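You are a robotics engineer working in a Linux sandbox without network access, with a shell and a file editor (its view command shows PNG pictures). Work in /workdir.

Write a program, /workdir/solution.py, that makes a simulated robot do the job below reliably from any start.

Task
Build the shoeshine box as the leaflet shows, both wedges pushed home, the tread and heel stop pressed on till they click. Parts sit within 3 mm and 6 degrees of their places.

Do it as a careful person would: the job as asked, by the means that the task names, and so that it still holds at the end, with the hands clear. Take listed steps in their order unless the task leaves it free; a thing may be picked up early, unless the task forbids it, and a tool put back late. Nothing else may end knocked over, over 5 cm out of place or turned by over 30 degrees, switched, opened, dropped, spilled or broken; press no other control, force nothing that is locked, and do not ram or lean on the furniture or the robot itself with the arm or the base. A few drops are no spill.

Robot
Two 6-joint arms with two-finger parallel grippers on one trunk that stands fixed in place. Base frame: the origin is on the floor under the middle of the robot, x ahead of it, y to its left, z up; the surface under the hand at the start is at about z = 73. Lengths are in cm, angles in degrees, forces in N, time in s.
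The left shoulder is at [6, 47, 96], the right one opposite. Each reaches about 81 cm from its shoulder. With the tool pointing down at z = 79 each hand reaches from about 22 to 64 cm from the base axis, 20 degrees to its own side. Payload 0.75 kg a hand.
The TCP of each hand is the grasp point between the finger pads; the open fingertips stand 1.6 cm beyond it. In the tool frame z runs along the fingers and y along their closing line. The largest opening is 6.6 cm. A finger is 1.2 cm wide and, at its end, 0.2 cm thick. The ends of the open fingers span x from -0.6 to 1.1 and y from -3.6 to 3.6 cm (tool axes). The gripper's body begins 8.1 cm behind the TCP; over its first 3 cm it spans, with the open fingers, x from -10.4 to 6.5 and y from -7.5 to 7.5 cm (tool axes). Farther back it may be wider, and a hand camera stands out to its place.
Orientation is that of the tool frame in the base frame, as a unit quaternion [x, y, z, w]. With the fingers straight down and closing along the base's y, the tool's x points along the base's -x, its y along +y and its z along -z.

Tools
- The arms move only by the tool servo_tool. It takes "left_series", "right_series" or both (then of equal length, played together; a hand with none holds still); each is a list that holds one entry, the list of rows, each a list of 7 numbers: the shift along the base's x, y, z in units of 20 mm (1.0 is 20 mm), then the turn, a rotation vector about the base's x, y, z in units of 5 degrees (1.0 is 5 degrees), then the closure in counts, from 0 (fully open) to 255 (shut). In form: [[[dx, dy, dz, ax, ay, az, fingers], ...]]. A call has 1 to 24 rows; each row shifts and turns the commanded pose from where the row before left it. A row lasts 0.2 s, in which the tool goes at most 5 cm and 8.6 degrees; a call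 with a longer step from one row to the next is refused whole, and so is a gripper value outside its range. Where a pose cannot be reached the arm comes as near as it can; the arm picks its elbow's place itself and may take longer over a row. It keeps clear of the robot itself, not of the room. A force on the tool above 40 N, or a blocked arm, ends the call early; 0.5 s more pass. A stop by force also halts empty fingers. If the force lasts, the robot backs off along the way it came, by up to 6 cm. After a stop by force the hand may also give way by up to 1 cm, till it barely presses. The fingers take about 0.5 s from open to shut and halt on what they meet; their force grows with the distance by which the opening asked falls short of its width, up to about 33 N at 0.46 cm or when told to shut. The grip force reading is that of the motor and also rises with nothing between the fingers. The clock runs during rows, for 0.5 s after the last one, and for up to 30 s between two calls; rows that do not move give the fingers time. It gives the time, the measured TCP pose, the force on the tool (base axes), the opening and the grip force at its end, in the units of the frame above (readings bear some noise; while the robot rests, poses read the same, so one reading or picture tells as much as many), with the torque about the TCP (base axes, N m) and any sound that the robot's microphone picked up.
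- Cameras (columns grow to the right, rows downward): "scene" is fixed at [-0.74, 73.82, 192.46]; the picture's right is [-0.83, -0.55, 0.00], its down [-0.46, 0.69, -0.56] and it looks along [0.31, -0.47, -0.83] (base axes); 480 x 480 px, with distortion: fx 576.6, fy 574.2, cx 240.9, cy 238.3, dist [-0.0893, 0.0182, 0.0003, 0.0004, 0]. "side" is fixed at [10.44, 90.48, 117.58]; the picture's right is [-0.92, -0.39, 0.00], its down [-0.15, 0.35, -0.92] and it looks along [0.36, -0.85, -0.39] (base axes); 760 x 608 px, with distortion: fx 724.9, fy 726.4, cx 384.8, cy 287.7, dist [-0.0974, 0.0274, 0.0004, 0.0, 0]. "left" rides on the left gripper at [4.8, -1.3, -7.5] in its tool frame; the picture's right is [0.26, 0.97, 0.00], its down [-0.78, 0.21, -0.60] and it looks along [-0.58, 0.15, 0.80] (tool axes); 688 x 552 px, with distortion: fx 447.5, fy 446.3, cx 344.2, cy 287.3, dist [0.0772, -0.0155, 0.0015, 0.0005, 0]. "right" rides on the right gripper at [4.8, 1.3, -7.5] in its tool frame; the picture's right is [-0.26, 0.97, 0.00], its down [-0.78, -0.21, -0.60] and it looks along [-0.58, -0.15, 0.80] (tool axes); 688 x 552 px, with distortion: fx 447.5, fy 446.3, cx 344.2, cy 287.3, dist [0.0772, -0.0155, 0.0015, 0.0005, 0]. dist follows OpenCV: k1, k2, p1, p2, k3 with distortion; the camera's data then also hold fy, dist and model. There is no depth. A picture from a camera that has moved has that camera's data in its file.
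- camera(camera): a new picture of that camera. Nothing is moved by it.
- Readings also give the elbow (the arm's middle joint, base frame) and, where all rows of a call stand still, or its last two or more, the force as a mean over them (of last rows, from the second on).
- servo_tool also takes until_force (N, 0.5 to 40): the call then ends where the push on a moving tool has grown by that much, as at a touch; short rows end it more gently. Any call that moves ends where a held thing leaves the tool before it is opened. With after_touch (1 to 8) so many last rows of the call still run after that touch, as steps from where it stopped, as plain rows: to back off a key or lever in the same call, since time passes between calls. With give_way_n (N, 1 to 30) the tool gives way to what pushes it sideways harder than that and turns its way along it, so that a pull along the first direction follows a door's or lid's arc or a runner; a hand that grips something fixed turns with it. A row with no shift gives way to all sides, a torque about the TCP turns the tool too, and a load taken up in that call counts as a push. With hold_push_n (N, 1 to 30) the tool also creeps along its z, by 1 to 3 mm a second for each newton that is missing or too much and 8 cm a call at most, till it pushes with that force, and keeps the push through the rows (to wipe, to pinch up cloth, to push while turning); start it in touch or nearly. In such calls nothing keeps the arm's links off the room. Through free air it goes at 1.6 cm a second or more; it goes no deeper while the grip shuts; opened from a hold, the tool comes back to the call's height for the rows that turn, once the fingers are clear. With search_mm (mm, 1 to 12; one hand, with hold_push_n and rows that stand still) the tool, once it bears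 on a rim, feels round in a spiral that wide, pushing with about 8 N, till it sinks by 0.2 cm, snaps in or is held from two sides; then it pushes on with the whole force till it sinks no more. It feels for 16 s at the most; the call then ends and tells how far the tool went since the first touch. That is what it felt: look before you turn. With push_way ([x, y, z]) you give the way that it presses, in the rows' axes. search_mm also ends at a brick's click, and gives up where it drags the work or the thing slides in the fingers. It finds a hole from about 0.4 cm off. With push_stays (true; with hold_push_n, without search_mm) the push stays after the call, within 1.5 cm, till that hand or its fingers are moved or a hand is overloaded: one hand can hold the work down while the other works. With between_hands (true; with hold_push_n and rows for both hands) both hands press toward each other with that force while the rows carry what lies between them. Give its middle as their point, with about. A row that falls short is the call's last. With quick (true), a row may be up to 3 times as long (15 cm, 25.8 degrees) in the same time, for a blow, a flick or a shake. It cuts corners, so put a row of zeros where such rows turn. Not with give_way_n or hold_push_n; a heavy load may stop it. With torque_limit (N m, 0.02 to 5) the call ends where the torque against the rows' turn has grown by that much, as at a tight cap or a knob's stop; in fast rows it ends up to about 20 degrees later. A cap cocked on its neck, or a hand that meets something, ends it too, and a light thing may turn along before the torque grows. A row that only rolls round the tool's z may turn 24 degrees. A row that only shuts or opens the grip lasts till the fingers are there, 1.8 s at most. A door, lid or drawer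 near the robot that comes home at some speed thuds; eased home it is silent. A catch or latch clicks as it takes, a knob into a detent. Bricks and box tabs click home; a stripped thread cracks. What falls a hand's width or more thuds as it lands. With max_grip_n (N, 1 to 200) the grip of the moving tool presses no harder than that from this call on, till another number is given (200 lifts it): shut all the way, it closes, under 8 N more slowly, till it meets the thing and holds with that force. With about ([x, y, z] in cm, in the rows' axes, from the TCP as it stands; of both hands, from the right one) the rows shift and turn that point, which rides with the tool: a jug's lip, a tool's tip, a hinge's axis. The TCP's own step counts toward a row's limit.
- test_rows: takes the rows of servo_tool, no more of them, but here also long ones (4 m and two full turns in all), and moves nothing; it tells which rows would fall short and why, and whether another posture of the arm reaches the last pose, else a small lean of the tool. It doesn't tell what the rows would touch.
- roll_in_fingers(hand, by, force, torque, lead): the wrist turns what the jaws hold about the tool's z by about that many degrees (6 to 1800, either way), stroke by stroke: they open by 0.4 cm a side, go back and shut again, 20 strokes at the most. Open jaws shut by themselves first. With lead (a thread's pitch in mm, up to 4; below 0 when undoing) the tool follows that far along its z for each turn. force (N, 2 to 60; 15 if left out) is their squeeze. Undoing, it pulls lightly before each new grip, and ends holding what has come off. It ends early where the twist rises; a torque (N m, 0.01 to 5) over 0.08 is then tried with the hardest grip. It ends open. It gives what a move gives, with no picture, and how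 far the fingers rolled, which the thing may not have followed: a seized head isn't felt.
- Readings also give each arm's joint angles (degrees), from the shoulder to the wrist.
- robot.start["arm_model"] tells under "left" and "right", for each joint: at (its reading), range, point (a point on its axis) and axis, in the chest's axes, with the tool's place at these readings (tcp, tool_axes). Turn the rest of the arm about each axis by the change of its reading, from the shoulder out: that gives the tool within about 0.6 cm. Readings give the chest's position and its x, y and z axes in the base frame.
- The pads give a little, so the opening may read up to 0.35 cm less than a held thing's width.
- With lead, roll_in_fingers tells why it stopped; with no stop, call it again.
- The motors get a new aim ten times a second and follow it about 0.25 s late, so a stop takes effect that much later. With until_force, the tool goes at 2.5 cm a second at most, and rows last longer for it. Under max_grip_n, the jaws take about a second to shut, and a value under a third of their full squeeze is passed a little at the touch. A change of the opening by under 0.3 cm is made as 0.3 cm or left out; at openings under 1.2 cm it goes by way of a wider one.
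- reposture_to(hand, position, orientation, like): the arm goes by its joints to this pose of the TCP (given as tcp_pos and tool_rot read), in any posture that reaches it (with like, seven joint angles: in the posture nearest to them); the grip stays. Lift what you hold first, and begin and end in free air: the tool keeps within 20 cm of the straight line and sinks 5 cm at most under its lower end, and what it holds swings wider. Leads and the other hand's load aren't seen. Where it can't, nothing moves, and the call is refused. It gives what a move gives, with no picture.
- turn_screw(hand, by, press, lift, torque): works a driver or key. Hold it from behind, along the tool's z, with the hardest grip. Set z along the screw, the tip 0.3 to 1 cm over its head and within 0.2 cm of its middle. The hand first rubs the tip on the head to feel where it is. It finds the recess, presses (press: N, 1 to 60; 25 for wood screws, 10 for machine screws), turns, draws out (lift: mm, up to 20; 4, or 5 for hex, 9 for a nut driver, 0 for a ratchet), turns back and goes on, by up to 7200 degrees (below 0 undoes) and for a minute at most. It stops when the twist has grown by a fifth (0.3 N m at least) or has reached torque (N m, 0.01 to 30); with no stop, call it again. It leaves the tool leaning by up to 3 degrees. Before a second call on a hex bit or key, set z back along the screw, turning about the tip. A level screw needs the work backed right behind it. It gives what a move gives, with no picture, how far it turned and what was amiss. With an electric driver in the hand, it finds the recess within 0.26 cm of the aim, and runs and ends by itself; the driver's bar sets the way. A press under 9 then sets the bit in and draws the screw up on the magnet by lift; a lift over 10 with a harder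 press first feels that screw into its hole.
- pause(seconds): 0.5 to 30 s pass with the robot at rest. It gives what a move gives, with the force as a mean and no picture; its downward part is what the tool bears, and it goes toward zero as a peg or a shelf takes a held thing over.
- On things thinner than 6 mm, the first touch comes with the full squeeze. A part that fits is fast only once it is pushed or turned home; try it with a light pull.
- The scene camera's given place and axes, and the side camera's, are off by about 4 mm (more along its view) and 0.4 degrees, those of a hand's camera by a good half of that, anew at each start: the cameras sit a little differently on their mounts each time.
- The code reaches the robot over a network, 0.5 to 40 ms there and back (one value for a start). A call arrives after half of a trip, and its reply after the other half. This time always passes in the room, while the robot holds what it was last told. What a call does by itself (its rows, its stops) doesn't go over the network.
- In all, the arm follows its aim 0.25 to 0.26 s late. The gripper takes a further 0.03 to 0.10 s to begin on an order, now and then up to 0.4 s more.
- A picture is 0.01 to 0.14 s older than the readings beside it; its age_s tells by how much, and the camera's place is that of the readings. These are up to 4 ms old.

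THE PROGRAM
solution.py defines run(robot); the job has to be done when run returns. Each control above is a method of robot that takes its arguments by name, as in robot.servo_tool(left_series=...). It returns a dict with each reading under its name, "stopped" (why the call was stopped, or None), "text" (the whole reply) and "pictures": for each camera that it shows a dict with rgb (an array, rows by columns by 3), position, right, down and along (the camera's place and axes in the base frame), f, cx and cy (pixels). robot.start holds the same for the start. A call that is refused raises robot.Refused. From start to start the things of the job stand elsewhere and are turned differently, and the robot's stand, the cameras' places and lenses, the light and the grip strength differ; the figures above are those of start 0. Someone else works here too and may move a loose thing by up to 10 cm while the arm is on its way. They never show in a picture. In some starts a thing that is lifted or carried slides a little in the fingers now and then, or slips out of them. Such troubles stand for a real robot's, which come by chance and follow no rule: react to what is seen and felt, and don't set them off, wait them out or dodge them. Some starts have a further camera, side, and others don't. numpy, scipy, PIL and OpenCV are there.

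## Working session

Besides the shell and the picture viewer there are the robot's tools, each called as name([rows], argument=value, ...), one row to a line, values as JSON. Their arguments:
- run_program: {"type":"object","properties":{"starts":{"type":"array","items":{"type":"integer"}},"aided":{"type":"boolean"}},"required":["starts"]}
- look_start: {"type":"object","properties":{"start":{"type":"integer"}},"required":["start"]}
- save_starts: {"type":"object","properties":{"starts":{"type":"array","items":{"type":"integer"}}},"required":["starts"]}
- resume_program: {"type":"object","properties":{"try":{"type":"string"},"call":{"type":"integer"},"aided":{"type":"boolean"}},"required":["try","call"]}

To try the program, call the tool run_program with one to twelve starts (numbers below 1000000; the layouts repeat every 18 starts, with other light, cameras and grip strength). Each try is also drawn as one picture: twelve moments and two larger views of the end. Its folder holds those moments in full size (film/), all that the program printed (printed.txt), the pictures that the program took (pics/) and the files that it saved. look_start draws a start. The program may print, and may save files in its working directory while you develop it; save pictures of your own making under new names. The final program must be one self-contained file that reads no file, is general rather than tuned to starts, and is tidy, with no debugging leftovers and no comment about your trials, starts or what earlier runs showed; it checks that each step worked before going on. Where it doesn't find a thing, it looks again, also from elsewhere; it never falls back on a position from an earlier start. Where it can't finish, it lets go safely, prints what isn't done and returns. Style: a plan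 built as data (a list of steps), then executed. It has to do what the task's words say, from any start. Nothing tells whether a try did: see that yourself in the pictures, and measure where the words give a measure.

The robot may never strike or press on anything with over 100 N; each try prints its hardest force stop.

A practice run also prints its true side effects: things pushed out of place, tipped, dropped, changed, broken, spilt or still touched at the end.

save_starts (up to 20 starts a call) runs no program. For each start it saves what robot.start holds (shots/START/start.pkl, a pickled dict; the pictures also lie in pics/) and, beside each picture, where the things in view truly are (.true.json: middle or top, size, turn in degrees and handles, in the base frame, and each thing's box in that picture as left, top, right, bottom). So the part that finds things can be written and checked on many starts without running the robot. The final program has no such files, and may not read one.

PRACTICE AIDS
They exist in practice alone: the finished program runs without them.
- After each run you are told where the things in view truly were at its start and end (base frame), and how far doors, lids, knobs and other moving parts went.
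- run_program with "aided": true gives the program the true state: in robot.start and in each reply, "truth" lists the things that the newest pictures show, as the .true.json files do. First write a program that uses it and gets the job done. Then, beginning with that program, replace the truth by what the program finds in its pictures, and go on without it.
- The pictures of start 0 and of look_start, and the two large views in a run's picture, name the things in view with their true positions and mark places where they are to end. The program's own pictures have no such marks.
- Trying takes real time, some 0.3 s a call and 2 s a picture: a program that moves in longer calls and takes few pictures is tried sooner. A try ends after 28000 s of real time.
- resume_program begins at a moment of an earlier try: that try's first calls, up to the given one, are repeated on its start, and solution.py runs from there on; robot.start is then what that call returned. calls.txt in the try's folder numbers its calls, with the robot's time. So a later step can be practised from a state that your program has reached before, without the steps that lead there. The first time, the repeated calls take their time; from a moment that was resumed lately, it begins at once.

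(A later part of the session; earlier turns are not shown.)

```bash
cd /workdir; cat src/60_assembly.py; sed -n 112,174p src/00_geometry.py
```

```text
# ---------------------------------------------------------------- the box and its joints

SEATS = {
    FLOOR: [at()],
    END: [at(-11.5, 0, 1.7, 90), at(11.5, 0, 1.7, 90)],
    SIDE: [at(0, -6.2, 1.7), at(0, 6.2, 1.7)],
    DIVIDER: [at(-3.8, 0, 1.7, 90), at(3.8, 0, 1.7, 90)],
    BRIDGE: [at(0, 0, 15.2)],
    WEDGE: [at(12, 0, 16.6, 180), at(-12, 0, 16.6)],
    PILLAR: [at(5, 0, 16.6), at(-5, 0, 16.6)],
    FOOTREST: [at(0, 0, 20.0)],
    TREAD: [at(5, 0, 21.2)],
    HEEL: [at(-7.6, 0, 21.2, 90)],
}


@dataclass
class Joint:
    """How a kind of part goes in: onto which kind, touching it where, and along which way of its own.

    Counted back along that way from the seat, it hovers at clear, meets its mate at entry and is let go at rest.
    """
    onto: Kind
    touches: list
    clear: float
    entry: float
    rest: float = 0.0
    spare: float = 0.3
    way: np.ndarray = field(default_factory=lambda: -Z)


JOINTS = {
    END: Joint(FLOOR, [(3.5, 0, 0), (-3.5, 0, 0)], 3.2, 1.2),
    SIDE: Joint(END, [(11.5, 0, 3.5), (-11.5, 0, 3.5)], 9.0, 3.5),
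    DIVIDER: Joint(SIDE, [(6.2, 0, 3.5), (-6.2, 0, 3.5)], 9.0, 3.5),
    BRIDGE: Joint(END, [(11.5, 0, 4.0), (-11.5, 0, 4.0)], 6.3, 4.2),
    WEDGE: Joint(END, [(0.5, 0, 0.5)], 4.7, 2.9, 0.4, 1.0, X),
    PILLAR: Joint(BRIDGE, [(0, 0, 0)], 3.1, 1.1),
    FOOTREST: Joint(PILLAR, [(5, 0, 0.5), (-5, 0, 0.5)], 3.1, 1.1),
    TREAD: Joint(FOOTREST, [(2.2, 0, 0), (-2.2, 0, 0)], 2.8, 0.8, spare=0.6),
    HEEL: Joint(FOOTREST, [(1.3, 0, 0), (-1.3, 0, 0)], 2.8, 0.8, spare=0.6),
}


def mates(shop, kind, seat):
    """For each touch of a part in this seat, the part of the box that it touches there."""
    built = [thing for thing in shop.box if thing.kind is JOINTS[kind].onto]
    return [min(built, key=lambda thing: np.linalg.norm(thing.seat[:3, 3] - point))
            for point in carry(seat, JOINTS[kind].touches)]


def target(shop, kind, seat):
    """The pose in which a part fits its mates as they truly stand."""
    touches, met = carry(seat, JOINTS[kind].touches), mates(shop, kind, seat)
    frames = [mate.pose @ inverse(mate.seat) for mate in met]
    points = np.array([carry(pose, point) for pose, point in zip(frames, touches)])
    yaw = heading(frames[0])
    if met[0] is not met[-1]:
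        is_now, should = (np.degrees(np.arctan2(*(p[0] - p[1])[1::-1])) for p in (points, touches))
        yaw = is_now - should
    return frame(place=points.mean(0)) @ at(yaw=yaw) @ frame(place=-touches.mean(0)) @ seat


def drawn_back(kind, pose, far):
    """A part's pose so far before its seat. One that slides in sideways is kept a little above its bed."""
    way = JOINTS[kind].way
    return pose @ frame(place=-far * way + (1 + way[2]) * np.clip(0.1 * (far - 0.3), 0, 0.25) * Z)


def approach(kind, pose):
    """Where a part that belongs in a pose is let go, and the shifts from there that it passes on the way."""
    joint = JOINTS[kind]
    rest, *before = (drawn_back(kind, pose, far) for far in (joint.rest, joint.entry, joint.clear))
    return rest, [stop[:3, 3] - rest[:3, 3] for stop in before]


def beside(kind, pose, goal):
    """How far each touch of a part lies from its place, in the part's axes."""
    return (carry(pose, JOINTS[kind].touches) - carry(goal, JOINTS[kind].touches)) @ goal[:3, :3]


def sits(kind, off):
    joint = JOINTS[kind]
    return (np.abs(off) < 0.35 + np.abs(joint.way) * (joint.rest + joint.spare - 0.35)).all()


def seated(shop, seat):
    return next((thing for thing in shop.box if thing.seat is seat), None)


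# ---------------------------------------------------------------- getting the floor to where both hands can work

def foreseen(shop, part):
    """Where a loose part will go, its shifts on the way, and the things that will stand around by then."""
    kind, earlier = part.kind, list(SEATS)[:list(SEATS).index(part.kind)]
    free = [shop.site @ seat for seat in SEATS[kind] if not seated(shop, seat)]
    alike = sorted(shop.loose(kind), key=lambda thing: -thing.middle[1])
    pose = sorted(free, key=lambda pose: -pose[1, 3])[min(alike.index(part), len(free) - 1)]
    built = [Thing(other, shop.site @ seat) for other in earlier for seat in SEATS[other]]
    return *approach(kind, pose), built + [thing for thing in shop.scene.but(part) if thing.kind not in earlier]


def move_aside(shop, part, waiting=()):
    note("move aside", part.kind.name, part.middle)
    bring_within_reach(shop, part, *foreseen(shop, part), waiting)


def drags(start, site):
    """Ways to slide the floor to a site, as equally many poses each: turning early, late, and either way round."""
    steps, ways = np.linspace(0, 1, 13), []
    swing = wrapped(heading(site) - heading(start), 180)
    angles = [swing, swing - 180 * np.sign(swing)] if abs(swing) > 70 else [swing]
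    for angle, early in itertools.product(angles, (0.5, 0.1, 0.9)):
        turned, moved = (np.interp(steps, (0, 0.5, 1), (0, share, 1)) for share in (early, 1 - early))
        places = start[:2, 3] + moved[:, None] * (site - start)[:2, 3]
        ways.append(at(*places.T, TABLE, heading(start) + turned * angle))
    return np.array(ways)


def best_drag(shop, way, things):
    """The cost, arm and grasp for sliding the floor along a way by the strip beyond a slot, and how far that goes."""
    best, own = (np.inf, None, None, 0), np.array([grasp.cost for grasp in STRIP_GRASPS])
    for arm in shop.arms:
        kept = np.argsort(hold_costs(shop.scene, arm, STRIP_GRASPS, way[:1], [], things)[0] + own)[:40]
        choices = [STRIP_GRASPS[g] for g in kept]
        along = np.maximum.accumulate(hold_costs(shop.scene, arm, choices, way[::2], [], things)) + own[kept]
        costs = (along + 3 * np.arange(len(along))[::-1, None])[2:]
        last, g = np.unravel_index(costs.argmin(), costs.shape)
        best = min(best, (costs[last, g], arm, choices[g], 2 * last + 5), key=cheapness)
    return best


def bridge_lane(shop, site):
    """The best place for the bridge to wait, between the site and the robot."""
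    fixed, x = table_plan(shop.scene.of(RACK, TRAY, SIDE)), max(27.3, shop.scene.surroundings.edge + 3.3)

    def cost(lane):
        hit = [part for part in shop.loose(*SMALL_KINDS, FOOTREST) if gap_between([part], [lane]) < 1]
        return (abs(lane.middle[1] - site[1, 3]) / 4 + 20 * max(1.5 - fixed(lane.skin).min(), 0)
                + sum(part.kind.reach / 2 for part in hit))

    return min((Thing(BRIDGE, at(x, y, TABLE, 90)) for y in site[1, 3] + np.arange(-12, 13)), key=cost)


def choose_site(shop, bother):
    """Picks the place for the box, for easy reach and with few parts in the way. Returns the floor's way there.

    The bother is the cost of moving the floor at all.
    """
    floor, surroundings = shop.needed(FLOOR)[0], shop.scene.surroundings
    solid = shop.scene.of(RACK, TRAY, SIDE, DIVIDER, END)
    fixed, rim, options = table_plan(solid), FLOOR.skin[FLOOR.skin[:, 2] > 1][::4], []
    loose = [(part.kind, part.skin[::len(part.kind.skin) // 40 + 1])
             for part in shop.loose(*SMALL_KINDS, BRIDGE, FOOTREST)]
    nearest = max(41, surroundings.edge + 16.8)
    grid = itertools.product(np.arange(nearest, 50), np.arange(-4, 9), (86, 91, 96))
    for x, y, yaw in [(*floor.pose[:2, 3], heading(floor.pose) % 180), *grid]:
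        ways = drags(floor.pose, at(x, y, TABLE, yaw))
        points = carry(ways, rim)
        tight = np.minimum(fixed(points), surroundings.distance(points) + 0.5).min(2)
        costs = (((x - 38) / 2.7) ** 2 + ((y - 2.5) / 2.7) ** 2 + ((yaw - 91) / 5) ** 2
                 + max(0.8 * (x - 43) - y, 0) ** 2 + 2 * np.maximum(2 - tight[:, -1], 0) ** 2
                 + bother * bool(options) + 0.1 * np.arange(len(ways))
                 + 40 * np.maximum(np.minimum(tight[:, 0] - 0.3, 1.0) - tight.min(1), 0))
        evicts = np.zeros(len(ways), bool)
        for kind, skin in loose:
            gaps = (np.abs(carry(inverse(ways), skin)[..., :2]) - FLOOR.half[:2]).max(-1).min(-1)
            crowded = (gaps.min(1) < np.minimum(gaps[:, 0] - 0.2, 0.8)) | (gaps[:, -1] < 1.2)
            if kind is BRIDGE:
                evicts = crowded = crowded | (np.abs(carry(inverse(ways[0, -1]), skin.mean(0))[:2]) < (19, 13.2)).all()
                into_lane = np.maximum(nearest - 9.7 - points[..., 0].min((1, 2)), 0)
                costs = costs + crowded * (2.5 + 40 * into_lane + 40 * (x < nearest))
            costs = costs + 1.5 * crowded
        options += zip(costs, ways, evicts)
    best = (np.inf,)
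    for cost, way, evicts in sorted(options, key=cheapness)[:25]:
        if cost < best[0] - 1:
            moves = apart(way[0], way[-1])[0] + apart(way[0], way[-1])[1] > 1.5
            best = min(best, (cost + (best_drag(shop, way, solid)[0] if moves else 0), way, evicts), key=cheapness)
    if np.isinf(best[0]):
        raise Trouble("no hand can drag the floor")
    cost, way, evicts = best
    shop.site = at(*way[-1, :2, 3], TABLE, heading(way[-1]) % 180)
    shop.reserved = [Thing(FLOOR, pose) for pose in way] + [bridge_lane(shop, shop.site)] * int(evicts)
    note("site", cost, shop.site[:2, 3], heading(shop.site), "from", floor.pose[:2, 3], heading(floor.pose), "to", heading(way[-1]), evicts)
    return way


def in_the_way(shop, cleared):
    """The next loose part that has to be moved before the floor goes to its site, if any."""
    swept, now = table_plan(shop.reserved[1:]), table_plan(shop.reserved[:1])
    for part in shop.loose(*SMALL_KINDS) + shop.loose(FOOTREST):
        gap = swept(part.skin).min()
        if gap < max(min(0.7, now(part.skin).min() - 0.3), 0.1):
            return part
        if gap < 10 and part not in cleared and part.kind is not FOOTREST:
            cleared.append(part)
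            later = taking_cost(shop, part, foreseen(shop, part)[2])
            if later > min(taking_cost(shop, part, shop.scene.but(part)), 30) + 3:
                return part
    bridge, evicted = shop.needed(BRIDGE)[0], shop.reserved[-1].kind is BRIDGE
    if evicted and (bridge not in cleared or table_plan(shop.reserved[1:-1])(bridge.skin).min() < 0.1):
        cleared.append(bridge)
        return bridge
    return None


def drag(shop, floor, way):
    cost, arm, grasp, count = best_drag(shop, way, shop.scene.but(floor))
    if np.isinf(cost):
        near = sorted(shop.loose(*SMALL_KINDS), key=lambda part: table_plan(shop.reserved)(part.middle))
        if not near:
            raise Trouble("no hand can drag the floor")
        return move_aside(shop, near[0])
    note(" drag", arm.side, cost, count, (floor.pose @ grasp.pose)[:3, 2:].T.ravel())
    shop.reach_for(arm, floor, grasp)
    tools = np.vstack([between(a, b, 0.6, 2) for a, b in zip(way, way[1:count])]) @ inverse(way[0]) @ arm.tool
    try:
        shop.rig.follow(arm, arm.solve(tools), dwell=2)
        lag = (tools[-1] - arm.tool)[:3, 3] * (1, 1, 0)
        shop.rig.slide(arm, shifted(tools[-1], lag.clip(-2, 2)), 0.4)
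        shop.rig.slide(arm, arm.tool)
    finally:
        shop.let_go(arm)
        floor.pose = at(*floor.pose[:2, 3], TABLE, heading(floor.pose))
    shop.inspect(floor, 7)


def lay_floor(shop):
    """Clears a site that both hands reach well and drags the floor there."""
    floor, bridge, cleared, bother = shop.needed(FLOOR)[0], shop.needed(BRIDGE)[0], [], 3
    empty_hands(shop)
    shop.inspect(floor)
    for _ in range(16):
        way = choose_site(shop, bother)
        if taking_cost(shop, bridge, []) > AWKWARD:
            shop.inspect(bridge)
            loosen(shop, bridge)
        elif part := in_the_way(shop, cleared):
            move_aside(shop, part)
        elif sum(apart(way[0], way[-1])) > 1.5:
            drag(shop, floor, way)
            bother *= 1.6
        else:
            floor.pose, floor.seat, shop.reserved = shop.site, SEATS[FLOOR][0], []
            return
    raise Trouble("the floor does not get to its site")


# ---------------------------------------------------------------- putting parts into their seats

DITHER = np.array([(0, 0), (0, 0), (1, 0), (-1, 0), (0, 1), (0, -1), (1, 1), (-1, -1), (1, -1), (-1, 1)]) * 0.1


def measure_box(shop, views, own=(), groups=(), shift=0.25):
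    """Measures the box as a whole, and then some of its parts each on its own."""
    whole = Group([thing for thing in shop.box if not any(thing in group.things for group in groups)],
                  lying(shift, 3 * shift, 0.05, 0.1))
    shop.measure(views, [whole, *groups])
    if shop.has_moved(views, whole, lying(1.5, 5, 0.01, 0.01)):
        shop.measure(views, [whole, *groups])
    if whole.support < 0.35:
        raise Trouble("the box is not where it was")
    singles = [Group([thing], lying(0.06, 0.4, 0.04, 0.3)) for thing in own]
    shop.measure(views, singles + [Group(g.things, g.spread / 3) for g in groups], 4)


class Insertion:
    """Guides the part that an arm holds into its seat, while the other hand watches."""

    def __init__(self, shop, arm, seat):
        self.shop, self.rig, self.arm, self.seat, self.part = shop, shop.rig, arm, seat, arm.held
        self.kind, self.joint, self.eye = arm.held.kind, JOINTS[arm.held.kind], shop.rig.other(arm)
        self.mates, self.aside = list(dict.fromkeys(mates(shop, self.kind, seat))), np.zeros(3)

    @property
    def goal(self):
        return target(self.shop, self.kind, self.seat)

    @property
    def tip(self):
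        return carry(self.part.pose, np.mean(self.joint.touches, 0))

    @property
    def lefts(self):
        """How far each touch of the part still is from its place."""
        return -beside(self.kind, self.part.pose, self.goal) @ self.joint.way

    @property
    def left(self):
        return self.lefts.mean()

    @property
    def off(self):
        """How far the part's touches lie beside their way."""
        return beside(self.kind, self.part.pose, drawn_back(self.kind, self.goal, self.left))

    def tool_at(self, far):
        return drawn_back(self.kind, self.goal, far) @ frame(place=self.aside) @ inverse(self.arm.grasp)

    def hover(self, far):
        return self.tool_at(far)

    def dip(self):
        """Goes a little way into the mouth, and deeper if that leaves a doubt. Says whether the part has gone in."""
        for depth, surely_out, surely_in in ((0.5, 0.12, 0.33), (0.78, 0.45, 0.45)):
            self.rig.slide(self.arm, self.tool_at(self.joint.entry - depth), 0.2)
            sunk = self.joint.entry - self.left
            note("  dip", depth, sunk)
            if not surely_out < sunk < surely_in:
                return sunk >= surely_in

    def draw_back(self, far):
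        self.rig.slide(self.arm, shifted(self.arm.tool, (self.left - far) * self.goal[:3, :3] @ self.joint.way), 0.5)

    def watch(self, views, count, shift):
        shop, arm = self.shop, self.arm
        shop.check_grip(arm)
        mouth = carry(drawn_back(self.kind, self.goal, self.joint.entry), np.mean(self.joint.touches, 0))
        last = self.tool_at(self.joint.rest)
        views = shop.look(self.eye, [self.part, *self.mates], mouth, count, [*views, shop.picture(arm)],
                          spared=arm.solve(np.array([last, backed(last)])))
        held = shop.in_hand(arm, shift, 12 * shift)
        measure_box(shop, views, self.mates, [held], shift)
        if shop.has_slid(arm, views, held.support):
            measure_box(shop, views, self.mates, [shop.in_hand(arm, 0.1, 1.2)], shift)
        note("  seen", self.left, self.off.ravel())
        return views

    def astray(self, tool):
        """How far the part's touches lie beside where they would be with the tool in a pose."""
        off = beside(self.kind, self.part.pose, tool @ self.arm.grasp)
        return np.abs(off * (1 - np.abs(self.joint.way))).max()

    def enter(self):
        """Feels for the mouth of the joint, with a new look after each miss."""
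        arm, joint, near = self.arm, self.joint, self.joint.entry + 0.4
        views = self.watch([], 2, 0.22)
        self.rig.settle(arm, self.hover(joint.clear), self.tip, (0.15, 0.15, 0.3))
        for attempt, aside in enumerate(DITHER):
            self.aside = np.r_[aside, 0] if joint.way[2] else np.r_[0, aside]
            self.rig.settle(arm, self.hover(near), self.tip, (0.08, 0.08, 0.2), 0.8)
            earlier = [] if attempt else views
            self.watch([*earlier, self.shop.picture(self.eye)], 2 if attempt else 3, 0.12 if attempt else 0.08)
            if self.astray(self.hover(near)) > 0.06:
                self.rig.settle(arm, self.hover(near), self.tip, (0.05, 0.05, 0.2))
            note("  mouth", self.left, self.off.ravel())
            entered = self.dip()
            note("  pecked", self.left, self.off.ravel(), self.rig.reply[arm.side + "_wrist_force"])
            if entered and not self.caught() and self.push_in():
                return
            self.draw_back(near)
        raise Trouble(f"the {self.kind.name} does not go in")

    def caught(self):
        """Says whether a long part has gone in at one end only and swung in the fingers. That swing is taken back."""
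        if np.ptp(self.joint.touches, axis=0).max() < 9:
            return False
        self.watch([self.shop.picture(self.eye)], 0, 0.12)
        if np.ptp(self.lefts) < 0.35 or self.lefts.max() < self.joint.entry - 0.25:
            return False
        note("  CAUGHT", self.lefts)
        self.rig.slide(self.arm, self.tool_at(self.lefts.max()), 0.2)
        return True

    def push_in(self):
        """Pushes on in short steps, and says whether the part got to where it is let go."""
        stalls, rest = 0, self.joint.rest
        while self.left > rest + 0.06 and stalls < 2:
            before = self.left
            self.rig.slide(self.arm, self.tool_at(max(before - 0.9, rest - 0.25 - 0.2 * stalls)), 0.3)
            note("  pushed", self.left, self.off.ravel(), self.rig.reply[self.arm.side + "_wrist_force"])
            stalls += self.left > before - 0.1
        return self.left < rest + max(self.joint.spare, 0.4 * (self.joint.entry - rest))

    def run(self):
        """Puts the part in and lets it go. A hold that fails twice is not used again."""
        self.arm.tries += 1
        with self.shop.shunning(self.tool_at(self.joint.rest)) if self.arm.tries > 1 else nullcontext():
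            self.shop.travel(self.arm, self.hover(self.joint.clear))
            try:
                self.enter()
            except Trouble:
                self.draw_back(self.joint.clear)
                raise
        self.rig.slide(self.arm, self.arm.tool)
        self.part.seat = self.seat
        self.shop.let_go(self.arm)


class SlantedInsertion(Insertion):
    """An end board's tab has no lead-in across its thickness. So the board is held aslant, one edge of the tab
    is dipped into the slot and laid against its wall, and the board is raised upright along that wall."""

    SLANT, SLACK = 20, 0.33
    STOPS = [(0.2, 0.33, 1.0), (0.22, -0.1, 0.92), (0.4, -0.3, 0.75), (0.62, -0.45, 0.55)]

    def __init__(self, shop, arm, seat):
        super().__init__(shop, arm, seat)
        self.wall = min((1, -1), key=self.cost)

    def cost(self, wall):
        poses = np.array([self.slanted(wall, depth, self.SLACK, 1) for depth in (-2, 0.2)])
        costs = hold_costs(self.shop.scene, self.arm, [self.arm.hold], poses, [], self.shop.scene.but(self.part))
        return min(costs.max(), 2 * SHUNNED + strain(self.arm.solve(poses @ inverse(self.arm.grasp))).max())

    def slanted(self, wall, depth, slack, share):
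        """The board's pose with its tab so deep in the slot and so far from a wall, at a share of the whole slant."""
        over_wall = frame(turn(X, -wall * share * self.SLANT), self.aside + wall * (0.66 - slack) * Y)
        return self.goal @ over_wall @ at(0, -wall * 0.6, self.joint.entry - depth)

    def hover(self, far):
        return self.slanted(self.wall, self.joint.entry - far, self.SLACK, 1) @ inverse(self.arm.grasp)

    def dip(self):
        stops = [self.slanted(self.wall, *stop) @ inverse(self.arm.grasp) for stop in self.STOPS]
        self.rig.settle(self.arm, stops[0], self.tip, (0.15, 0.15, 0.08), 0.25, 2)
        note("  dipped", twist_to(stops[0] @ self.arm.grasp, self.part.pose))
        path = [self.rig.line(self.arm, end, 0.2, start) for start, end in zip(stops, stops[1:])]
        self.rig.follow(self.arm, np.vstack(path), dwell=2)
        return self.left < self.joint.entry - 0.2


def misfit(shop, part, count=2):
    """Looks at a part in the box, and returns for each of its touches how far that is from its place.

    If the part does not show, that is unknown, and the next look for it starts from its place.
    """
    joint, eye = JOINTS[part.kind], max(shop.arms, key=lambda arm: np.linalg.norm(arm.tool[:3, 3] - part.middle))
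    views = shop.look(eye, [part], part.middle, count, [shop.picture(arm) for arm in shop.arms])
    group = Group([part], spread(part.pose, 0.12 + 0.15 * np.abs(joint.way), np.full(3, 8 / max(part.kind.reach, 4))))
    measure_box(shop, views, groups=[group])
    goal = target(shop, part.kind, part.seat)
    off = beside(part.kind, part.pose, goal)
    note(" MISFIT", part.kind.name, off.ravel(), spin_of(goal[:3, :3].T @ part.pose[:3, :3]), group.support)
    if group.support < 0.42:
        part.pose, off = goal, off * np.nan
    return off


def mount(shop, kind, seat):
    """Takes a loose part of this kind and puts it into its seat."""
    pose, shifts = approach(kind, target(shop, kind, seat))
    arm = next((arm for arm in shop.arms if arm.held and arm.held.kind is kind and hold_costs(
        shop.scene, arm, [arm.hold], pose[None], shifts, shop.scene.but(arm.held)).max() < SHUNNED), None)
    empty_hands(shop, arm)
    if arm is None:
        part = min(shop.needed(kind), key=lambda thing: min(best_transfer(shop, thing, pose, shifts).cost, 50)
                   + 0.05 * np.linalg.norm(thing.middle - pose[:3, 3]))
        transfer = bring_within_reach(shop, part, pose, shifts)
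        pick_up(shop, part, transfer, pose)
        arm = transfer.arm
    part = arm.held
    (SlantedInsertion if kind is END else Insertion)(shop, arm, seat).run()
    if not sits(kind, misfit(shop, part)) and not sits(kind, misfit(shop, part, 3)):
        part.seat = None
        raise Trouble(f"the {kind.name} does not sit right")


def adopt(shop):
    """Counts those loose parts to the box that have fallen into their seats."""
    for kind, joint in JOINTS.items():
        for seat, part in itertools.product(SEATS[kind], shop.loose(kind)):
            if len(shop.built(joint.onto)) == joint.onto.count and not seated(shop, seat) and part.seat is None:
                goal = target(shop, kind, seat)
                pose = min(part.pose @ kind.twins, key=lambda twin: apart(twin, goal)[1])
                held = any(arm.held is part for arm in shop.arms)
                if not held and apart(pose, goal)[1] < 10 and sits(kind, beside(kind, pose, goal)):
                    part.pose, part.seat = pose, seat

# ---------------------------------------------------------------- kinematics

SIDES = {"left": -1, "right": 1}
UPPER_ARM, FOREARM, HAND, CRANK = 30.585, 30.0, 19.972, 11.228
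FLANGE = turn(Y, 90)
FAULTS = np.array([1.5, 0.6, 0.6, 3.5, 2.5, 3.5, 0.1, 0.2, 0.15, 0.25, 0.4, 0.15, 0.15, 0.15, 0.2, 0.2, 0.2])


class Linkage:
    """An arm's kinematics, from joint readings to true poses.

    Its fault holds what the readings do not show, each in units of its usual size (FAULTS): the offsets
    of the six joints, shift and tilt of the arm's base, and shift and turn of its camera.
    """

    def __init__(self, side, fault=np.zeros(len(FAULTS))):
        self.side, self.sign, self.fault = side, SIDES[side], fault
        self.offsets, shift, tilt, lens_shift, lens_turn = np.split(fault * FAULTS, [6, 9, 11, 14])
        self.base = frame(spin([*tilt, 0]), shift + (6, -47 * self.sign, 96))
        self.shoulder, self.lens = self.base[:3, 3], frame(spin(lens_turn), lens_shift)

    def chain(self, q):
        """Tool pose, and a point on and the direction of each joint's axis."""
        s, q = self.sign, q + self.offsets
        waist = self.base[:3, :3] @ turn(Z, s * q[..., 0])
        elbow = self.shoulder + (waist @ turn(Y, q[..., 1] + CRANK))[..., 2] * UPPER_ARM
        fore = waist @ turn(Y, q[..., 1] + q[..., 2] - 90)
        wrist = elbow + fore[..., 0] * FOREARM
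        bent = fore @ turn(X, s * q[..., 3]) @ turn(Y, q[..., 4])
        tool = frame(bent @ turn(X, s * q[..., 5]) @ FLANGE, wrist + bent[..., 0] * HAND)
        base = np.broadcast_to(self.shoulder, elbow.shape)
        axes = [s * waist[..., 2], waist[..., 1], waist[..., 1], s * fore[..., 0], bent[..., 1], s * bent[..., 0]]
        return tool, np.stack([base, base, elbow, wrist, wrist, wrist], -2), np.stack(axes, -2)

    def forward(self, q):
        return self.chain(q)[0]

    def solve(self, tool):
        """Joint angles for tool poses, elbow up and wrist bent down; NaN where the arm is too short."""
        s, tool = self.sign, inverse(self.base) @ tool
        wrist = tool[..., :3, 3] - HAND * tool[..., :3, 2]
        cosine = ((wrist ** 2).sum(-1) - UPPER_ARM ** 2 - FOREARM ** 2) / (2 * UPPER_ARM * FOREARM)
        bend = np.arccos(np.where(np.abs(cosine) <= 1, cosine, np.nan))
        lean = (np.arctan2(np.hypot(wrist[..., 0], wrist[..., 1]), wrist[..., 2])
                - np.arctan2(FOREARM * np.sin(bend), UPPER_ARM + FOREARM * cosine))
        swing = np.arctan2(wrist[..., 1], wrist[..., 0])
        fore = turn(Z, np.degrees(swing)) @ turn(Y, np.degrees(lean + bend) - 90)
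        m = np.swapaxes(fore, -1, -2) @ tool[..., :3, :3] @ FLANGE.T
        angles = [s * swing, lean, bend, s * np.arctan2(m[..., 1, 0], -m[..., 2, 0]),
                  np.arccos(np.clip(m[..., 0, 0], -1, 1)), s * np.arctan2(m[..., 0, 1], m[..., 0, 2])]
        return np.degrees(np.stack(angles, -1)) + [0, -CRANK, CRANK, 0, 0, 0] - self.offsets

    def twists(self, q, point):
        """How a point that rides with the tool shifts and turns for one degree of each joint (6 x 6)."""
        _, pivots, axes = self.chain(q)
        return np.vstack([np.radians(np.cross(axes, point - pivots)).T, axes.T])

    def levers(self, q, camera):
        """How the camera, which has this pose, shifts and turns with each unit of the fault."""
        eye, tilts = camera[:3, 3], np.array([X, Y])
        tilting = np.c_[np.radians(np.cross(tilts, eye - self.shoulder)), tilts].T
        return np.c_[self.twists(q, eye), np.eye(6, 3), tilting, np.kron(np.eye(2), camera[:3, :3])] * FAULTS
```

```bash
cd /workdir; cat > /tmp/e1.py <<'EOF'
exec(open('/tmp/ed.py').read())
sub('50', '''            rig.slide(arm, frame(arm.tool[:3, :3], (*arm.tool[:2, 3], ABOVE_ALL)), 2)
''', '''            outward = (arm.tool[:3, 3] - arm.linkage.shoulder) * (1, 1, 0)
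            inward = -unit(outward) * max(np.linalg.norm(outward) - REACH_UP_THERE, 0)
            rig.slide(arm, shifted(arm.tool, inward + (ABOVE_ALL - arm.tool[2, 3]) * Z), 2)
''')
sub('50', 'LIFT, ABOVE_ALL = 4.5, 107.0', 'LIFT, ABOVE_ALL, REACH_UP_THERE = 4.5, 107.0, 46.0')
EOF
python /tmp/e1.py; bash dev/cut.sh 028_start85 1040 1500 "fit \|seen\|stock" 170 | head -150
```

```text
1055 mouth 1.07 [-0.18 0.03 0. ]
1056 dip 0.5 0.52
1056 pecked 0.58 [-0.09 0.04 0. ] [-6.8, -9.2, -4.1]
1057 pushed 0.06 [0.21 -0.06 0. ] [9.5, 11.0, 7.3]
1066 MISFIT pillar [0.06 -0.06 0.04] [-0.1 -0.04 0.58] 0.55
1066 ==== checkpoint put in the footrest clock 2263.1 cpu 272
1076 hint footrest 0.82 [0.04 -0.04 0.06]
1076 grasp right footrest 3.61 4.0 [-0.25 0.55 -0.79] [0.01 0.61 -0.79] [42.69 42.64 54.35 28.72 58.62 120.53]
1087 at grasp [-0.04 -0.05 0.15 0. -0.09 -0.02]
1088 closed 4.03 4.0 [0.01 -0.04 0.16 -0.06 0.08 -0.05]
1092 heard thud
put in the footrest: the right arm stopped: stopped in row 4 (right hand): the held thing left the tool; the commanded pose is now the measured one
1092 ==== checkpoint put in the footrest clock 2322.7 cpu 273
1146 hint side board 0.13 [-0.02 0.29 -0.09]
1146 scan side board 0.73 [2.4 1.27 -0.06]
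1146 scan side board 0.73 [2.42 1.29 -0.05]
1146 hint fittings board 0.92 [-0.03 0. 0.04]
1146 hint tread 0.92 [-0.04 -0.02 0.03]
1146 hint heel stop 0.93 [0. -0.01 0.03]
1146 hint footrest 0.0 [0. 0. 0.]
1146 found footrest [0.07 0.84] [37.08 -0.57 73.64] [0. 0. 1.]
1146 ==== checkpoint put in the footrest clock 2429.5 cpu 290
1156 hint footrest 0.83 [0.01 -0. 0. ]
1156 direct inf stop inf False
1156 rake footrest left [-0.96 -0.28 -0. ] [-2.11 -0.62 -0. ]
1168 raked [0.96 0.53 0.21 -0.22 -0.3 0.98] [3.6, -2.6, 0.7]
1182 hint footrest 0.43 [0.79 0.29 -0.04]
1182 scan footrest 0.82 [1.03 0.3 -0.04]
1182 scan footrest 0.83 [1.03 0.31 -0.04]
1182 scan footrest 0.83 [1.03 0.31 -0.04]
1182 grasp left footrest 4.85 4.0 [0.12 -0.37 -0.92] [0.05 -0.38 -0.92] [38.73 43.33 47.46 17.41 73.04 132.25]
1191 at grasp [0.03 0.08 0.08 -0.14 -0.09 -0.12]
1192 closed 4.07 4.0 [0.01 0.05 0.08 -0.15 -0.06 0.04]
1203 SLID footrest 0.14 0.79 [0.15 -0.67 -0.67 -15.83 -2.44 -0.45]
put in the footrest: the left arm is too short
1204 ==== checkpoint put in the footrest clock 2594.0 cpu 298
1232 hint side board 0.66 [0.03 0. -0.01]
1232 hint fittings board 0.9 [-0. 0.01 -0.01]
1232 hint tread 0.94 [-0.01 0.01 0.02]
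1232 hint heel stop 0.92 [-0. 0.01 0.01]
1232 ==== checkpoint put in the footrest clock 2655.9 cpu 302
1248 hint footrest 0.81 [0.13 -0.11 0.08]
1248 direct inf stop 7.04 [32.65 20.39 73. ]
1248 grasp left footrest 3.16 4.0 [-0. 0. -1.] [0. 0. -1.] [44.9 30.26 113.17 1.7 36.74 133.15]
1254 at grasp [0.03 -0.1 -0.02 -0.21 -0.03 0.03]
1255 closed 3.99 4.0 [0.02 -0.1 -0.02 -0.21 -0.03 -0.13]
1276 hint footrest 0.81 [0.03 -0.06 0.08]
1276 grasp left footrest 2.92 4.0 [-0. -0.61 -0.79] [0.08 -0.6 -0.79] [35.24 35.4 67. 34.28 54.43 117.51]
1286 at grasp [-0.1 0.08 -0.02 0.07 0.03 -0.17]
1287 closed 4.05 4.0 [-0.03 0.13 -0. 0.05 0.11 0.06]
1291 heard thud, thud
put in the footrest: the left arm stopped: stopped in row 3 (left hand): the held thing left the tool; the commanded pose is now the measured one
1291 ==== checkpoint put in the footrest clock 2788.1 cpu 309
1292 heard thud
1345 hint side board 0.67 [-0.02 -0.02 0.04]
1345 hint fittings board 0.92 [0. -0. 0.01]
1345 hint tread 0.91 [-0.01 -0. 0.01]
1345 hint pillar 0.21 [-0.1 0.11 -0. ]
1345 scan pillar 0.6 [0.27 0.69 0.37]
1345 scan pillar 0.6 [0.27 0.69 0.37]
1345 found pillar [0.67 0.27] [48.86 10.56 91.76] [-0.28 0.16 0.95]
1345 hint pillar -0.04 [0.33 -0.02 -0.03]
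1345 scan pillar -0.04 [0.33 -0.02 -0.03]
1345 scan pillar -0.04 [0.33 -0.02 -0.03]
1345 found pillar [0.03 0. -0. ] [50.28 -0.14 91.28] [-0.01 -0.02 1. ]
1345 hint heel stop 0.91 [-0. -0. 0.01]
1345 hint footrest 0.0 [0. 0. 0.]
1345 found footrest [0.07 0. 0.13] [43.61 6.49 90.22] [0. -0. 1.]
1345 ==== checkpoint put in the pillar no. 1 clock 2894.7 cpu 393
1353 hint pillar 0.6 [-0.03 0.02 0.04]
1353 scan pillar 0.61 [-0.03 0.02 0.05]
1353 scan pillar 0.61 [-0.03 0.02 0.05]
1353 found pillar [0.68 0. ] [48.83 10.58 91.81] [-0.32 0.01 0.95]
1353 grasp left pillar 0.93 3.0 [-0.11 -0.55 -0.83] [0.1 -0.24 -0.97] [37.42 35.12 65.12 9.64 66.99 145.63]
1364 at grasp [0.01 0.06 0.11 -0.05 0.1 0.17]
1365 closed 2.48 3.0 [0. 0.06 0.11 0.04 0.16 0.15]
1392 mouth 1.63 [0.06 0.05 0. ]
1393 dip 0.5 0.58
1393 pecked 0.52 [-0.03 -0.01 0. ] [5.1, -2.8, 0.3]
1394 pushed 0.01 [-0.15 -0.04 0. ] [-1.0, 0.8, 0.3]
1403 MISFIT pillar [-0.06 -0.01 0.07] [-0.17 0.08 0.13] 0.59
1403 ==== checkpoint put in the footrest clock 3027.0 cpu 406
1413 hint footrest 0.0 [0. 0. 0.]
1413 found footrest [0.07 0.14 0.14] [38.62 9.18 82.16] [-0. 0. 1.]
1421 hint footrest 0.0 [0. 0. 0.]
1421 found footrest [0.07 0.27 0.19] [46.95 29.94 74.67] [0.01 0.47 0.88]
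put in the footrest: the footrest is not where it was
1421 ==== checkpoint put in the footrest clock 3086.6 cpu 465
1473 hint side board 0.74 [-0. 0.01 0.06]
1473 hint fittings board 0.93 [0. -0. 0.]
1473 hint tread 0.92 [0.01 -0.01 -0.02]
1473 hint pillar -0.03 [0.27 -0.03 -0. ]
1473 scan pillar -0.03 [0.27 -0.03 -0. ]
1473 scan pillar -0.03 [0.27 -0.03 -0. ]
1473 found pillar [0.04 0.14 0.05] [78.24 -16.89 75.77] [-0. 0. 1.]
1473 hint heel stop 0.92 [0. -0.01 -0.01]
1473 ==== checkpoint put in the footrest clock 3222.4 cpu 503
1479 hint footrest 0.0 [0. 0. 0.]
1479 found footrest [0.07 0.3 0.1 ] [75.26 -8.24 73.62] [0. -0. 1.]
1487 hint footrest 0.0 [0. 0. 0.]
1487 found footrest [0.07 0.46 0.16] [70.95 -6.99 75.45] [0.1 0.4 0.91]
put in the footrest: the footrest is not where it was
1487 ==== checkpoint end clock 3294.5 cpu 553
rss 536 NOT DONE ['put in the footrest', 'put in the tread', 'put in the heel stop', 'press on the tread and the heel stop']
```

```bash
cd /workdir; ls runs/028_start85/film; cat dev/lab.py | head -80; tail -40 runs/028_start85/printed.txt
```

```text
00_0s.png
01_61s.png
02_156s.png
03_326s.png
04_509s.png
05_785s.png
06_1142s.png
07_1407s.png
08_1737s.png
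09_2257s.png
10_2781s.png
11_3326s.png
import os; os.environ['OMP_NUM_THREADS']=os.environ['OPENBLAS_NUM_THREADS']='1'
import glob, pickle, time, sys
_src=''.join(open(f).read() for f in sorted(glob.glob('/workdir/src/*.py')))
open('/tmp/_all.py','w').write(_src); exec(compile(_src,'/tmp/_all.py','exec'))
np.set_printoptions(precision=2,suppress=True,linewidth=170); cv2.setNumThreads(1)
def readlog(path):
    out=[]
    with open(path,'rb') as f:
        while True:
            try: out.append(pickle.load(f))
            except (EOFError,pickle.UnpicklingError): return out
def srun(s): return f"{'007' if s<9 else '008'}_start{s}"
def readq(r,h):
    q=Linkage(h).solve(frame(Rotation.from_quat(r[h+'_tool_rot']).as_matrix(),r[h+'_tcp_pos']))
    return np.array(r[h+'_joint angles'])[[0,1,3,4,5,6]] if np.isnan(q).any() else q
ZERO={h:Linkage(h) for h in SIDES}
def load(run,cal=ZERO):
    L=readlog(f'/workdir/runs/{run}/log.pkl'); V=[]; last=L[0][2]; truth={}
    for n,kw,r in L:
        if 'left_tcp_pos' in r: last=r
        for t in r.get('truth',[]): truth.setdefault((t['name'],tuple(np.round(np.array(t['centre'])/1.0))),t)
        for c,p in r['pictures'].items():
            if c in SIDES and n!='start':
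                p=dict(p,rgb=cv2.imdecode(p['rgb'],1)[...,::-1].copy()); V.append(View(c,p,{h:(readq(last,h),last[h+'_opening']) for h in SIDES},cal))
    return V,list(truth.values())
NAMES={'box floor':FLOOR,'red side board':SIDE,'divider':DIVIDER,'end board':END,'bridge board':BRIDGE,'red wedge':WEDGE,'pillar':PILLAR,'footrest':FOOTREST,'brass heel stop':HEEL,'rubber tread':TREAD,'board stand':RACK,'fittings board':TRAY}
def true_things(truth):
    out=[]
    for t in truth:
        k=NAMES.get(t['name'])
        if k is None: continue
        R=turn(Z,t['yaw'])@(turn(X,t['tilt']) if k is HEEL else np.eye(3)); p=np.array(t['centre'])-R@k.middle
        if k in(RACK,TRAY): p=np.r_[t['centre'][:2],73]
        th=Thing(k,frame(R,p)); th.truth=t; out.append(th)
    return out
def overlay(v,things,scale=1,others=None,gamma=1):
    im=cv2.resize((255*(v.rgb[...,::-1]/255)**gamma).astype(np.uint8),None,fx=scale,fy=scale,interpolation=cv2.INTER_CUBIC)
    for t in things:
        P=outline(v,t,others or things,2000)[0]
        for u in v.project(P)[0]: cv2.circle(im,tuple(int(round(a)) for a in (u+.5)*scale-.5),0 if scale<2 else 1,(0,255,0) if t.kind.colour!='grey' else (255,0,255),-1)
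    return im
def sheet(ims,cols,scale=1,path='/tmp/a.png'):
    H=max(i.shape[0] for i in ims); W=max(i.shape[1] for i in ims)
    ims=[cv2.copyMakeBorder(i,0,H-i.shape[0],0,W-i.shape[1],0) for i in ims]
    if scale!=1: ims=[cv2.resize(i,None,fx=scale,fy=scale,interpolation=cv2.INTER_AREA if scale<1 else cv2.INTER_CUBIC) for i in ims]
    while len(ims)%cols: ims.append(ims[0]*0)
    cv2.imwrite(path,np.vstack([np.hstack(ims[k:k+cols]) for k in range(0,len(ims),cols)]))
exec(open('/workdir/dev/logw.py').read()); exec(open('/workdir/dev/hooks.py').read())
def runviews(run,cal,first=0):
    """call number -> View"""
    L=readlog(f'/workdir/runs/{run}/log.pkl'); V={}; last=L[0][2]
    for i,(n,kw,r) in enumerate(L):
        if 'left_tcp_pos' in r: last=r
        for c,p in r['pictures'].items():
            if c in SIDES and n!='start':
                p=dict(p,rgb=cv2.imdecode(p['rgb'],1)[...,::-1].copy()); V[i+first]=View(c,p,{h:(readq(last,h),last[h+'_opening']) for h in SIDES},cal)
    return V
def fingers(v,im,scale=1):
    for h,a in v.arms.items():
        for s in (1,-1):
            P=carry(a.tool,(finger_points(np.linspace(1.6,-3.9,12))+Y*a.opening/2)*(1,s,1)); u,ok=v.project(P)
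            for p in u[ok]: cv2.circle(im,tuple(int(round(b)) for b in (p+.5)*scale-.5),1,(0,255,255),-1)
    return im
def crop(v,im,point,r,scale=1):
    u=((v.project(np.array([point]))[0][0]+.5)*scale).astype(int); r=int(r*scale); im=cv2.copyMakeBorder(im,2*r+900,2*r+900,2*r+900,2*r+900,0); u+=2*r+900
    return im[u[1]-r:u[1]+r,u[0]-r:u[0]+r]
def survey_of(s,which=1):
    c0,c1,pairs,poses=pickle.load(open(f'/tmp/cal{s}.pkl','rb')); cal=linkages((c0,c1)[which]); V,truth=load(srun(s),cal); T=true_things(truth)
    for t,(k,p) in zip(T,poses): t.pose=p
    return V,T,cal,pairs
def aims_of(L):
    """call number -> {side: commanded pose}, where it is known"""
    aim={h:None for h in SIDES}; out={}
    for i,(n,kw,r) in enumerate(L):
        if n=='reposture_to': aim[kw['hand']]=frame(Rotation.from_quat(kw['orientation']).as_matrix(),kw['position'])
        if n=='servo_tool':
            for h in SIDES:
                if h+'_series' in kw and aim[h] is not None:
                    for row in kw[h+'_series'][0]: aim[h]=nudged(aim[h],np.array(row[:6])*ROW_UNITS)
                    if r['stopped'] or any('out of reach' in k for k in r): aim[h]=None
```

```bash
cd /workdir; cat > /tmp/q.py <<'EOF'
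exec(open('/workdir/dev/lab.py').read())
L=logof('028_start85')
for i in list(range(1086,1094))+list(range(1190,1206))+list(range(1284,1294)):
    n,kw,r=L[i]
    if n=='camera': print(i,'camera'); continue
    for h in SIDES:
        if h+'_series' in kw or kw.get('hand')==h:
            print(i,n,h,len(kw.get(h+'_series',[[]])[0]),round(r['clock'],1),r[h+'_tcp_pos'],r[h+'_opening'],r[h+'_wrist_force'],r.get('heard'),r['stopped'], readq(r,h))
EOF
timeout 300 python /tmp/q.py; sed -n 80,140p dev/lab.py; grep -c "left the tool" runs/02[1-8]*/out.txt | grep -v ":0"
```

```text
1086 servo_tool right 5 2308.5 [39.83, -30.44, 74.37] 5.61 [-1.9, 0.0, -0.7] None None [  9.3   38.06 109.01  42.68  53.42  38.26]
1087 servo_tool right 4 2309.8 [39.78, -30.32, 74.29] 5.61 [-6.1, -2.1, 2.3] None None [  9.49  38.16 109.06  42.85  53.25  38.23]
1088 servo_tool right 2 2311.5 [39.83, -30.31, 74.3] 4.03 [-6.6, -1.0, 2.8] None None [  9.5   38.24 108.83  42.68  53.44  38.56]
1089 servo_tool right 6 2313.2 [39.64, -30.38, 74.9] 4.03 [3.2, 0.9, -6.6] None None [  9.49  37.21 109.22  42.06  54.16  39.54]
1090 servo_tool right 8 2315.3 [39.52, -30.44, 78.13] 4.03 [3.1, 0.3, -5.3] None None [  9.55  32.12 110.01  39.79  57.42  43.37]
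1091 servo_tool right 24 2321.0 [45.08, 0.37, 104.2] 3.93 [-15.5, -13.7, -7.2] None None [ 42.99  36.59  45.97  24.97  71.6  128.29]
1092 servo_tool right 6 2322.7 [46.56, 1.59, 98.72] 0.0 [6.4, 5.3, 2.1] thud stopped in row 4 (right hand): the held thing left the tool; the commanded pose is now the measured one [ 42.78  41.34  48.11  26.58  65.35 125.03]
1093 servo_tool right 24 2328.1 [36.65, -44.42, 110.54] 0.0 [8.8, 0.3, 4.3] None None [  1.3  -13.96  96.82   5.42  90.23  16.75]
1190 servo_tool left 4 2562.1 [36.67, -0.95, 75.37] 5.65 [-1.0, 0.6, -1.4] None None [ 54.89  46.63  81.43  14.04  30.94 150.1 ]
1191 servo_tool left 5 2563.7 [36.65, -0.9, 74.94] 5.65 [1.0, -2.9, -1.0] None None [ 54.87  47.06  81.61  14.35  30.27 149.47]
1192 servo_tool left 2 2564.8 [36.63, -0.92, 74.94] 4.07 [1.1, -1.6, -0.3] None None [ 54.92  47.06  81.61  14.26  30.26 149.75]
1193 servo_tool left 6 2566.5 [36.51, -0.6, 75.18] 4.07 [0.5, -1.5, -6.2] None None [ 54.87  46.5   81.95  13.61  31.18 150.55]
1194 servo_tool left 8 2568.7 [36.34, -0.29, 77.97] 4.05 [-5.5, 6.4, -4.7] None None [ 54.8   42.98  82.24  12.36  35.29 151.97]
1195 servo_tool left 24 2574.9 [49.86, 4.76, 97.89] 3.99 [-19.3, 16.1, -5.8] None None [ 38.38  44.81  39.24  17.41  79.98 134.12]
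1196 servo_tool left 2 2575.8 [49.94, 4.81, 97.83] 3.99 [-14.3, 11.5, -9.1] None None [ 38.39  45.06  38.8   17.07  80.26 134.06]
1197 camera
1198 servo_tool right 24 2581.9 [36.64, -12.86, 84.38] 6.59 [1.5, 3.6, -5.4] None None [ 54.81  26.65  96.96 -19.74  52.72  85.3 ]
1199 servo_tool right 13 2585.0 [35.17, 0.28, 99.38] 6.59 [1.7, 4.9, 1.9] None None [ 71.    19.22  93.7  -63.42  43.04  85.32]
1200 camera
1201 servo_tool right 24 2590.4 [40.76, -3.06, 103.85] 6.59 [3.3, 3.5, -5.4] None None [44.91 12.83 91.87 37.85 32.46 56.23]
1202 servo_tool right 2 2591.4 [40.79, -3.1, 103.8] 6.59 [3.6, 3.3, 0.3] None None [44.89 12.83 91.95 37.78 32.38 56.17]
1203 camera
1204 servo_tool left 5 2594.0 [50.21, 4.48, 98.2] 3.99 [-6.6, 3.0, -4.6] None None [ 38.44  47.32  33.89  17.07  82.94 134.75]
1205 servo_tool left 24 2600.1 [38.9, 43.4, 109.46] 3.99 [11.5, -1.9, 2.4] None None [  3.96 -10.04  94.98   3.79  87.7   26.94]
1284 servo_tool left 4 2772.6 [33.16, 21.1, 77.54] 5.59 [1.3, -1.5, -1.5] None None [ 27.02  24.7  131.57  85.19  32.63  38.47]
1285 servo_tool left 7 2774.5 [33.28, 20.48, 75.51] 5.59 [-0.4, 0.5, -0.5] None None [ 28.04  29.02 130.14  90.51  32.01  33.74]
1286 servo_tool left 5 2776.1 [33.1, 20.36, 74.9] 5.59 [-2.0, 0.2, 0.2] None None [ 28.2   30.31 130.    92.27  32.33  31.17]
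1287 servo_tool left 2 2777.2 [33.17, 20.41, 74.92] 4.05 [-1.3, 0.3, 0.6] None None [ 28.07  30.29 129.99  92.24  32.35  31.35]
1288 servo_tool left 6 2778.9 [32.84, 20.67, 75.58] 4.05 [-1.6, 1.2, -5.0] None None [ 28.01  28.59 130.65  89.15  32.2   34.9 ]
1289 servo_tool left 8 2781.1 [32.71, 20.68, 78.7] 4.05 [2.0, -1.7, -7.6] None None [ 28.18  22.27 131.41  80.03  32.56  46.01]
1290 servo_tool left 24 2786.7 [48.25, 5.26, 101.2] 4.03 [0.7, -2.0, 3.5] None None [ 35.37  31.46  61.68  32.25  63.96 122.37]
1291 servo_tool left 4 2788.1 [49.64, 4.88, 98.04] 0.0 [9.1, -6.0, 2.8] thud, thud stopped in row 3 (left hand): the held thing left the tool; the commanded pose is now the measured one [ 35.01  34.52  62.69  33.32  59.54 119.51]
1292 servo_tool left 24 2793.5 [34.65, 45.45, 109.59] 0.0 [9.7, 0.3, 3.6] thud None [ -1.13 -17.13 101.51   6.08  90.12  11.26]
1293 servo_tool left 5 2795.1 [30.32, 48.76, 109.54] 0.0 [0.2, 0.3, -2.9] None None [ -6.04 -23.52 106.67   2.32  93.7   -2.73]
                    if r['stopped'] or any('out of reach' in k for k in r): aim[h]=None
            out[i]=dict(aim)
    return out
def ck(run,call):
    ns=sorted(int(os.path.basename(f)[2:-4]) for f in glob.glob(f'/workdir/runs/{run}/ck*.pkl')); n=max(k for k in ns if k<=call)
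    return restore(f'/workdir/runs/{run}/ck{n}.pkl')[0]
_LOGS={}
def logof(run):
    if run not in _LOGS: _LOGS[run]=readlog(f'/workdir/runs/{run}/log.pkl')
    return _LOGS[run]
def views(run,cal,a,b,first=0):
    L=logof(run); V={}; last=L[0][2]
    for i,(n,kw,r) in enumerate(L):
        if 'left_tcp_pos' in r: last=r
        if a<=i+first<=b and n=='camera':
            for c,p in r['pictures'].items():
                p=dict(p,rgb=cv2.imdecode(p['rgb'],1)[...,::-1].copy()); V[i+first]=View(c,p,{h:(readq(last,h),last[h+'_opening']) for h in SIDES},cal)
    return V
def track(run,name,a,b,first=0,side=None,tol=0.25):
    old=[]
    for i,(n,kw,r) in enumerate(logof(run)):
        if a<=i+first<=b and n=='camera':
            for t in r.get('truth',[]):
                key=np.r_[t['centre'],t['yaw']/8,t['tilt']/8]
                if name in t['name'] and not any(np.abs(key-o).max()<tol for o in old[-8:]):
                    old.append(key); print(i+first,t['name'],t['centre'],t['yaw'],t['tilt'])
def label(im,s):
    im=im.copy(); cv2.putText(im,str(s),(5,28),0,1.0,(0,0,255),2); return im
def rectify(v,pose,xs,zs,y,s=60,g=0.75):
    x=np.arange(*xs,1/s); z=np.arange(zs[1],zs[0],-1/s)
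    G=np.stack(np.broadcast_arrays(x[None],y,z[:,None]),-1)
    im=sample(v.rgb,v.project(carry(pose,G.reshape(-1,3)))[0].reshape(len(z),len(x),2))[...,::-1]
    return (255*(im/255)**g).astype(np.uint8).copy()
runs/021_start28/out.txt:2
runs/024_start43/out.txt:2
runs/024_start44/out.txt:2
runs/026_start63/out.txt:2
runs/026_start67/out.txt:2
runs/026_start73/out.txt:2
runs/027_start78/out.txt:2
runs/028_start83/out.txt:2
runs/028_start84/out.txt:2
runs/028_start85/out.txt:4
runs/028_start86/out.txt:2
runs/028_start91/out.txt:2
```

View /workdir/runs/028_start85/film/10_2781s.png

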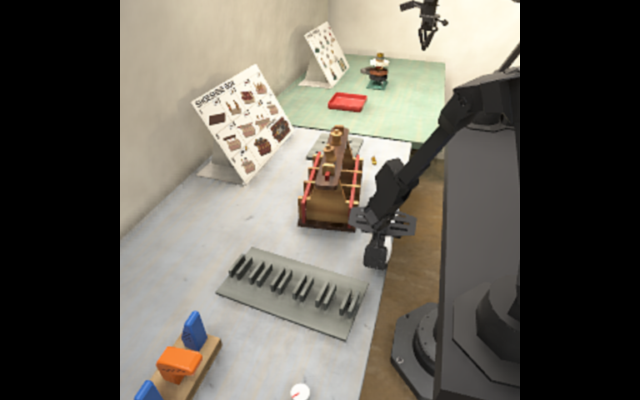

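```bash
cd /workdir; cat > /tmp/q.py <<'EOF'
exec(open('/workdir/dev/lab.py').read())
import re
for run in ['021_start28','024_start43','024_start44','027_start78','028_start83','028_start84','028_start85','028_start86','028_start91']:
    L=readlog(f'/workdir/runs/{run}/log.pkl'); txt=open(f'/workdir/runs/{run}/out.txt').read().split('\n')
    for i,(n,kw,r) in enumerate(L):
        if r.get('stopped') and 'left the tool' in r['stopped']:
            h='left' if 'left hand' in r['stopped'] else 'right'
            g=[l for l in txt if re.match(r'\d+ +grasp',l) and int(l.split()[0])<i][-1]
            c=int([l for l in txt if re.match(r'\d+ +closed',l) and int(l.split()[0])<i][-1].split()[0])
            print(run,i,g[:110]); print('    since closed',round(r['clock']-L[c][2]['clock'],1),r['stopped'][:18])
            for j in range(c,i+1):
                n2,kw2,r2=L[j]
                if h+'_series' in kw2 and j>i-4: print('     ',j,len(kw2[h+'_series'][0]),r2[h+'_tcp_pos'],r2[h+'_opening'],r2[h+'_finger_force'],r2[h+'_wrist_force'])
EOF
timeout 500 python /tmp/q.py; grep -c SLID runs/02[4578]*/out.txt | grep -v ":0" | tr '\n' ' '
```

```text
runs/024_start36/out.txt:1 runs/024_start39/out.txt:3 runs/024_start40/out.txt:3 runs/024_start44/out.txt:2 runs/025_start46/out.txt:1 runs/025_start47/out.txt:1 runs/025_start50/out.txt:1 runs/025_start57/out.txt:1 runs/027_start74/out.txt:1 runs/027_start78/out.txt:1 runs/028_start84/out.txt:2 runs/028_start85/out.txt:1 runs/028_start91/out.txt:2 Traceback (most recent call last):
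  File "/tmp/q.py", line 8, in <module>
    g=[l for l in txt if re.match(r'\d+ +grasp',l) and int(l.split()[0])<i][-1]
      ~~~~~~~~~~~~~~~~~~~~~~~~~~~~~~~~~~~~~~~~~~~~~~~~~~~~~~~~~~~~~~~~~~~~~^^^^
IndexError: list index out of range
```

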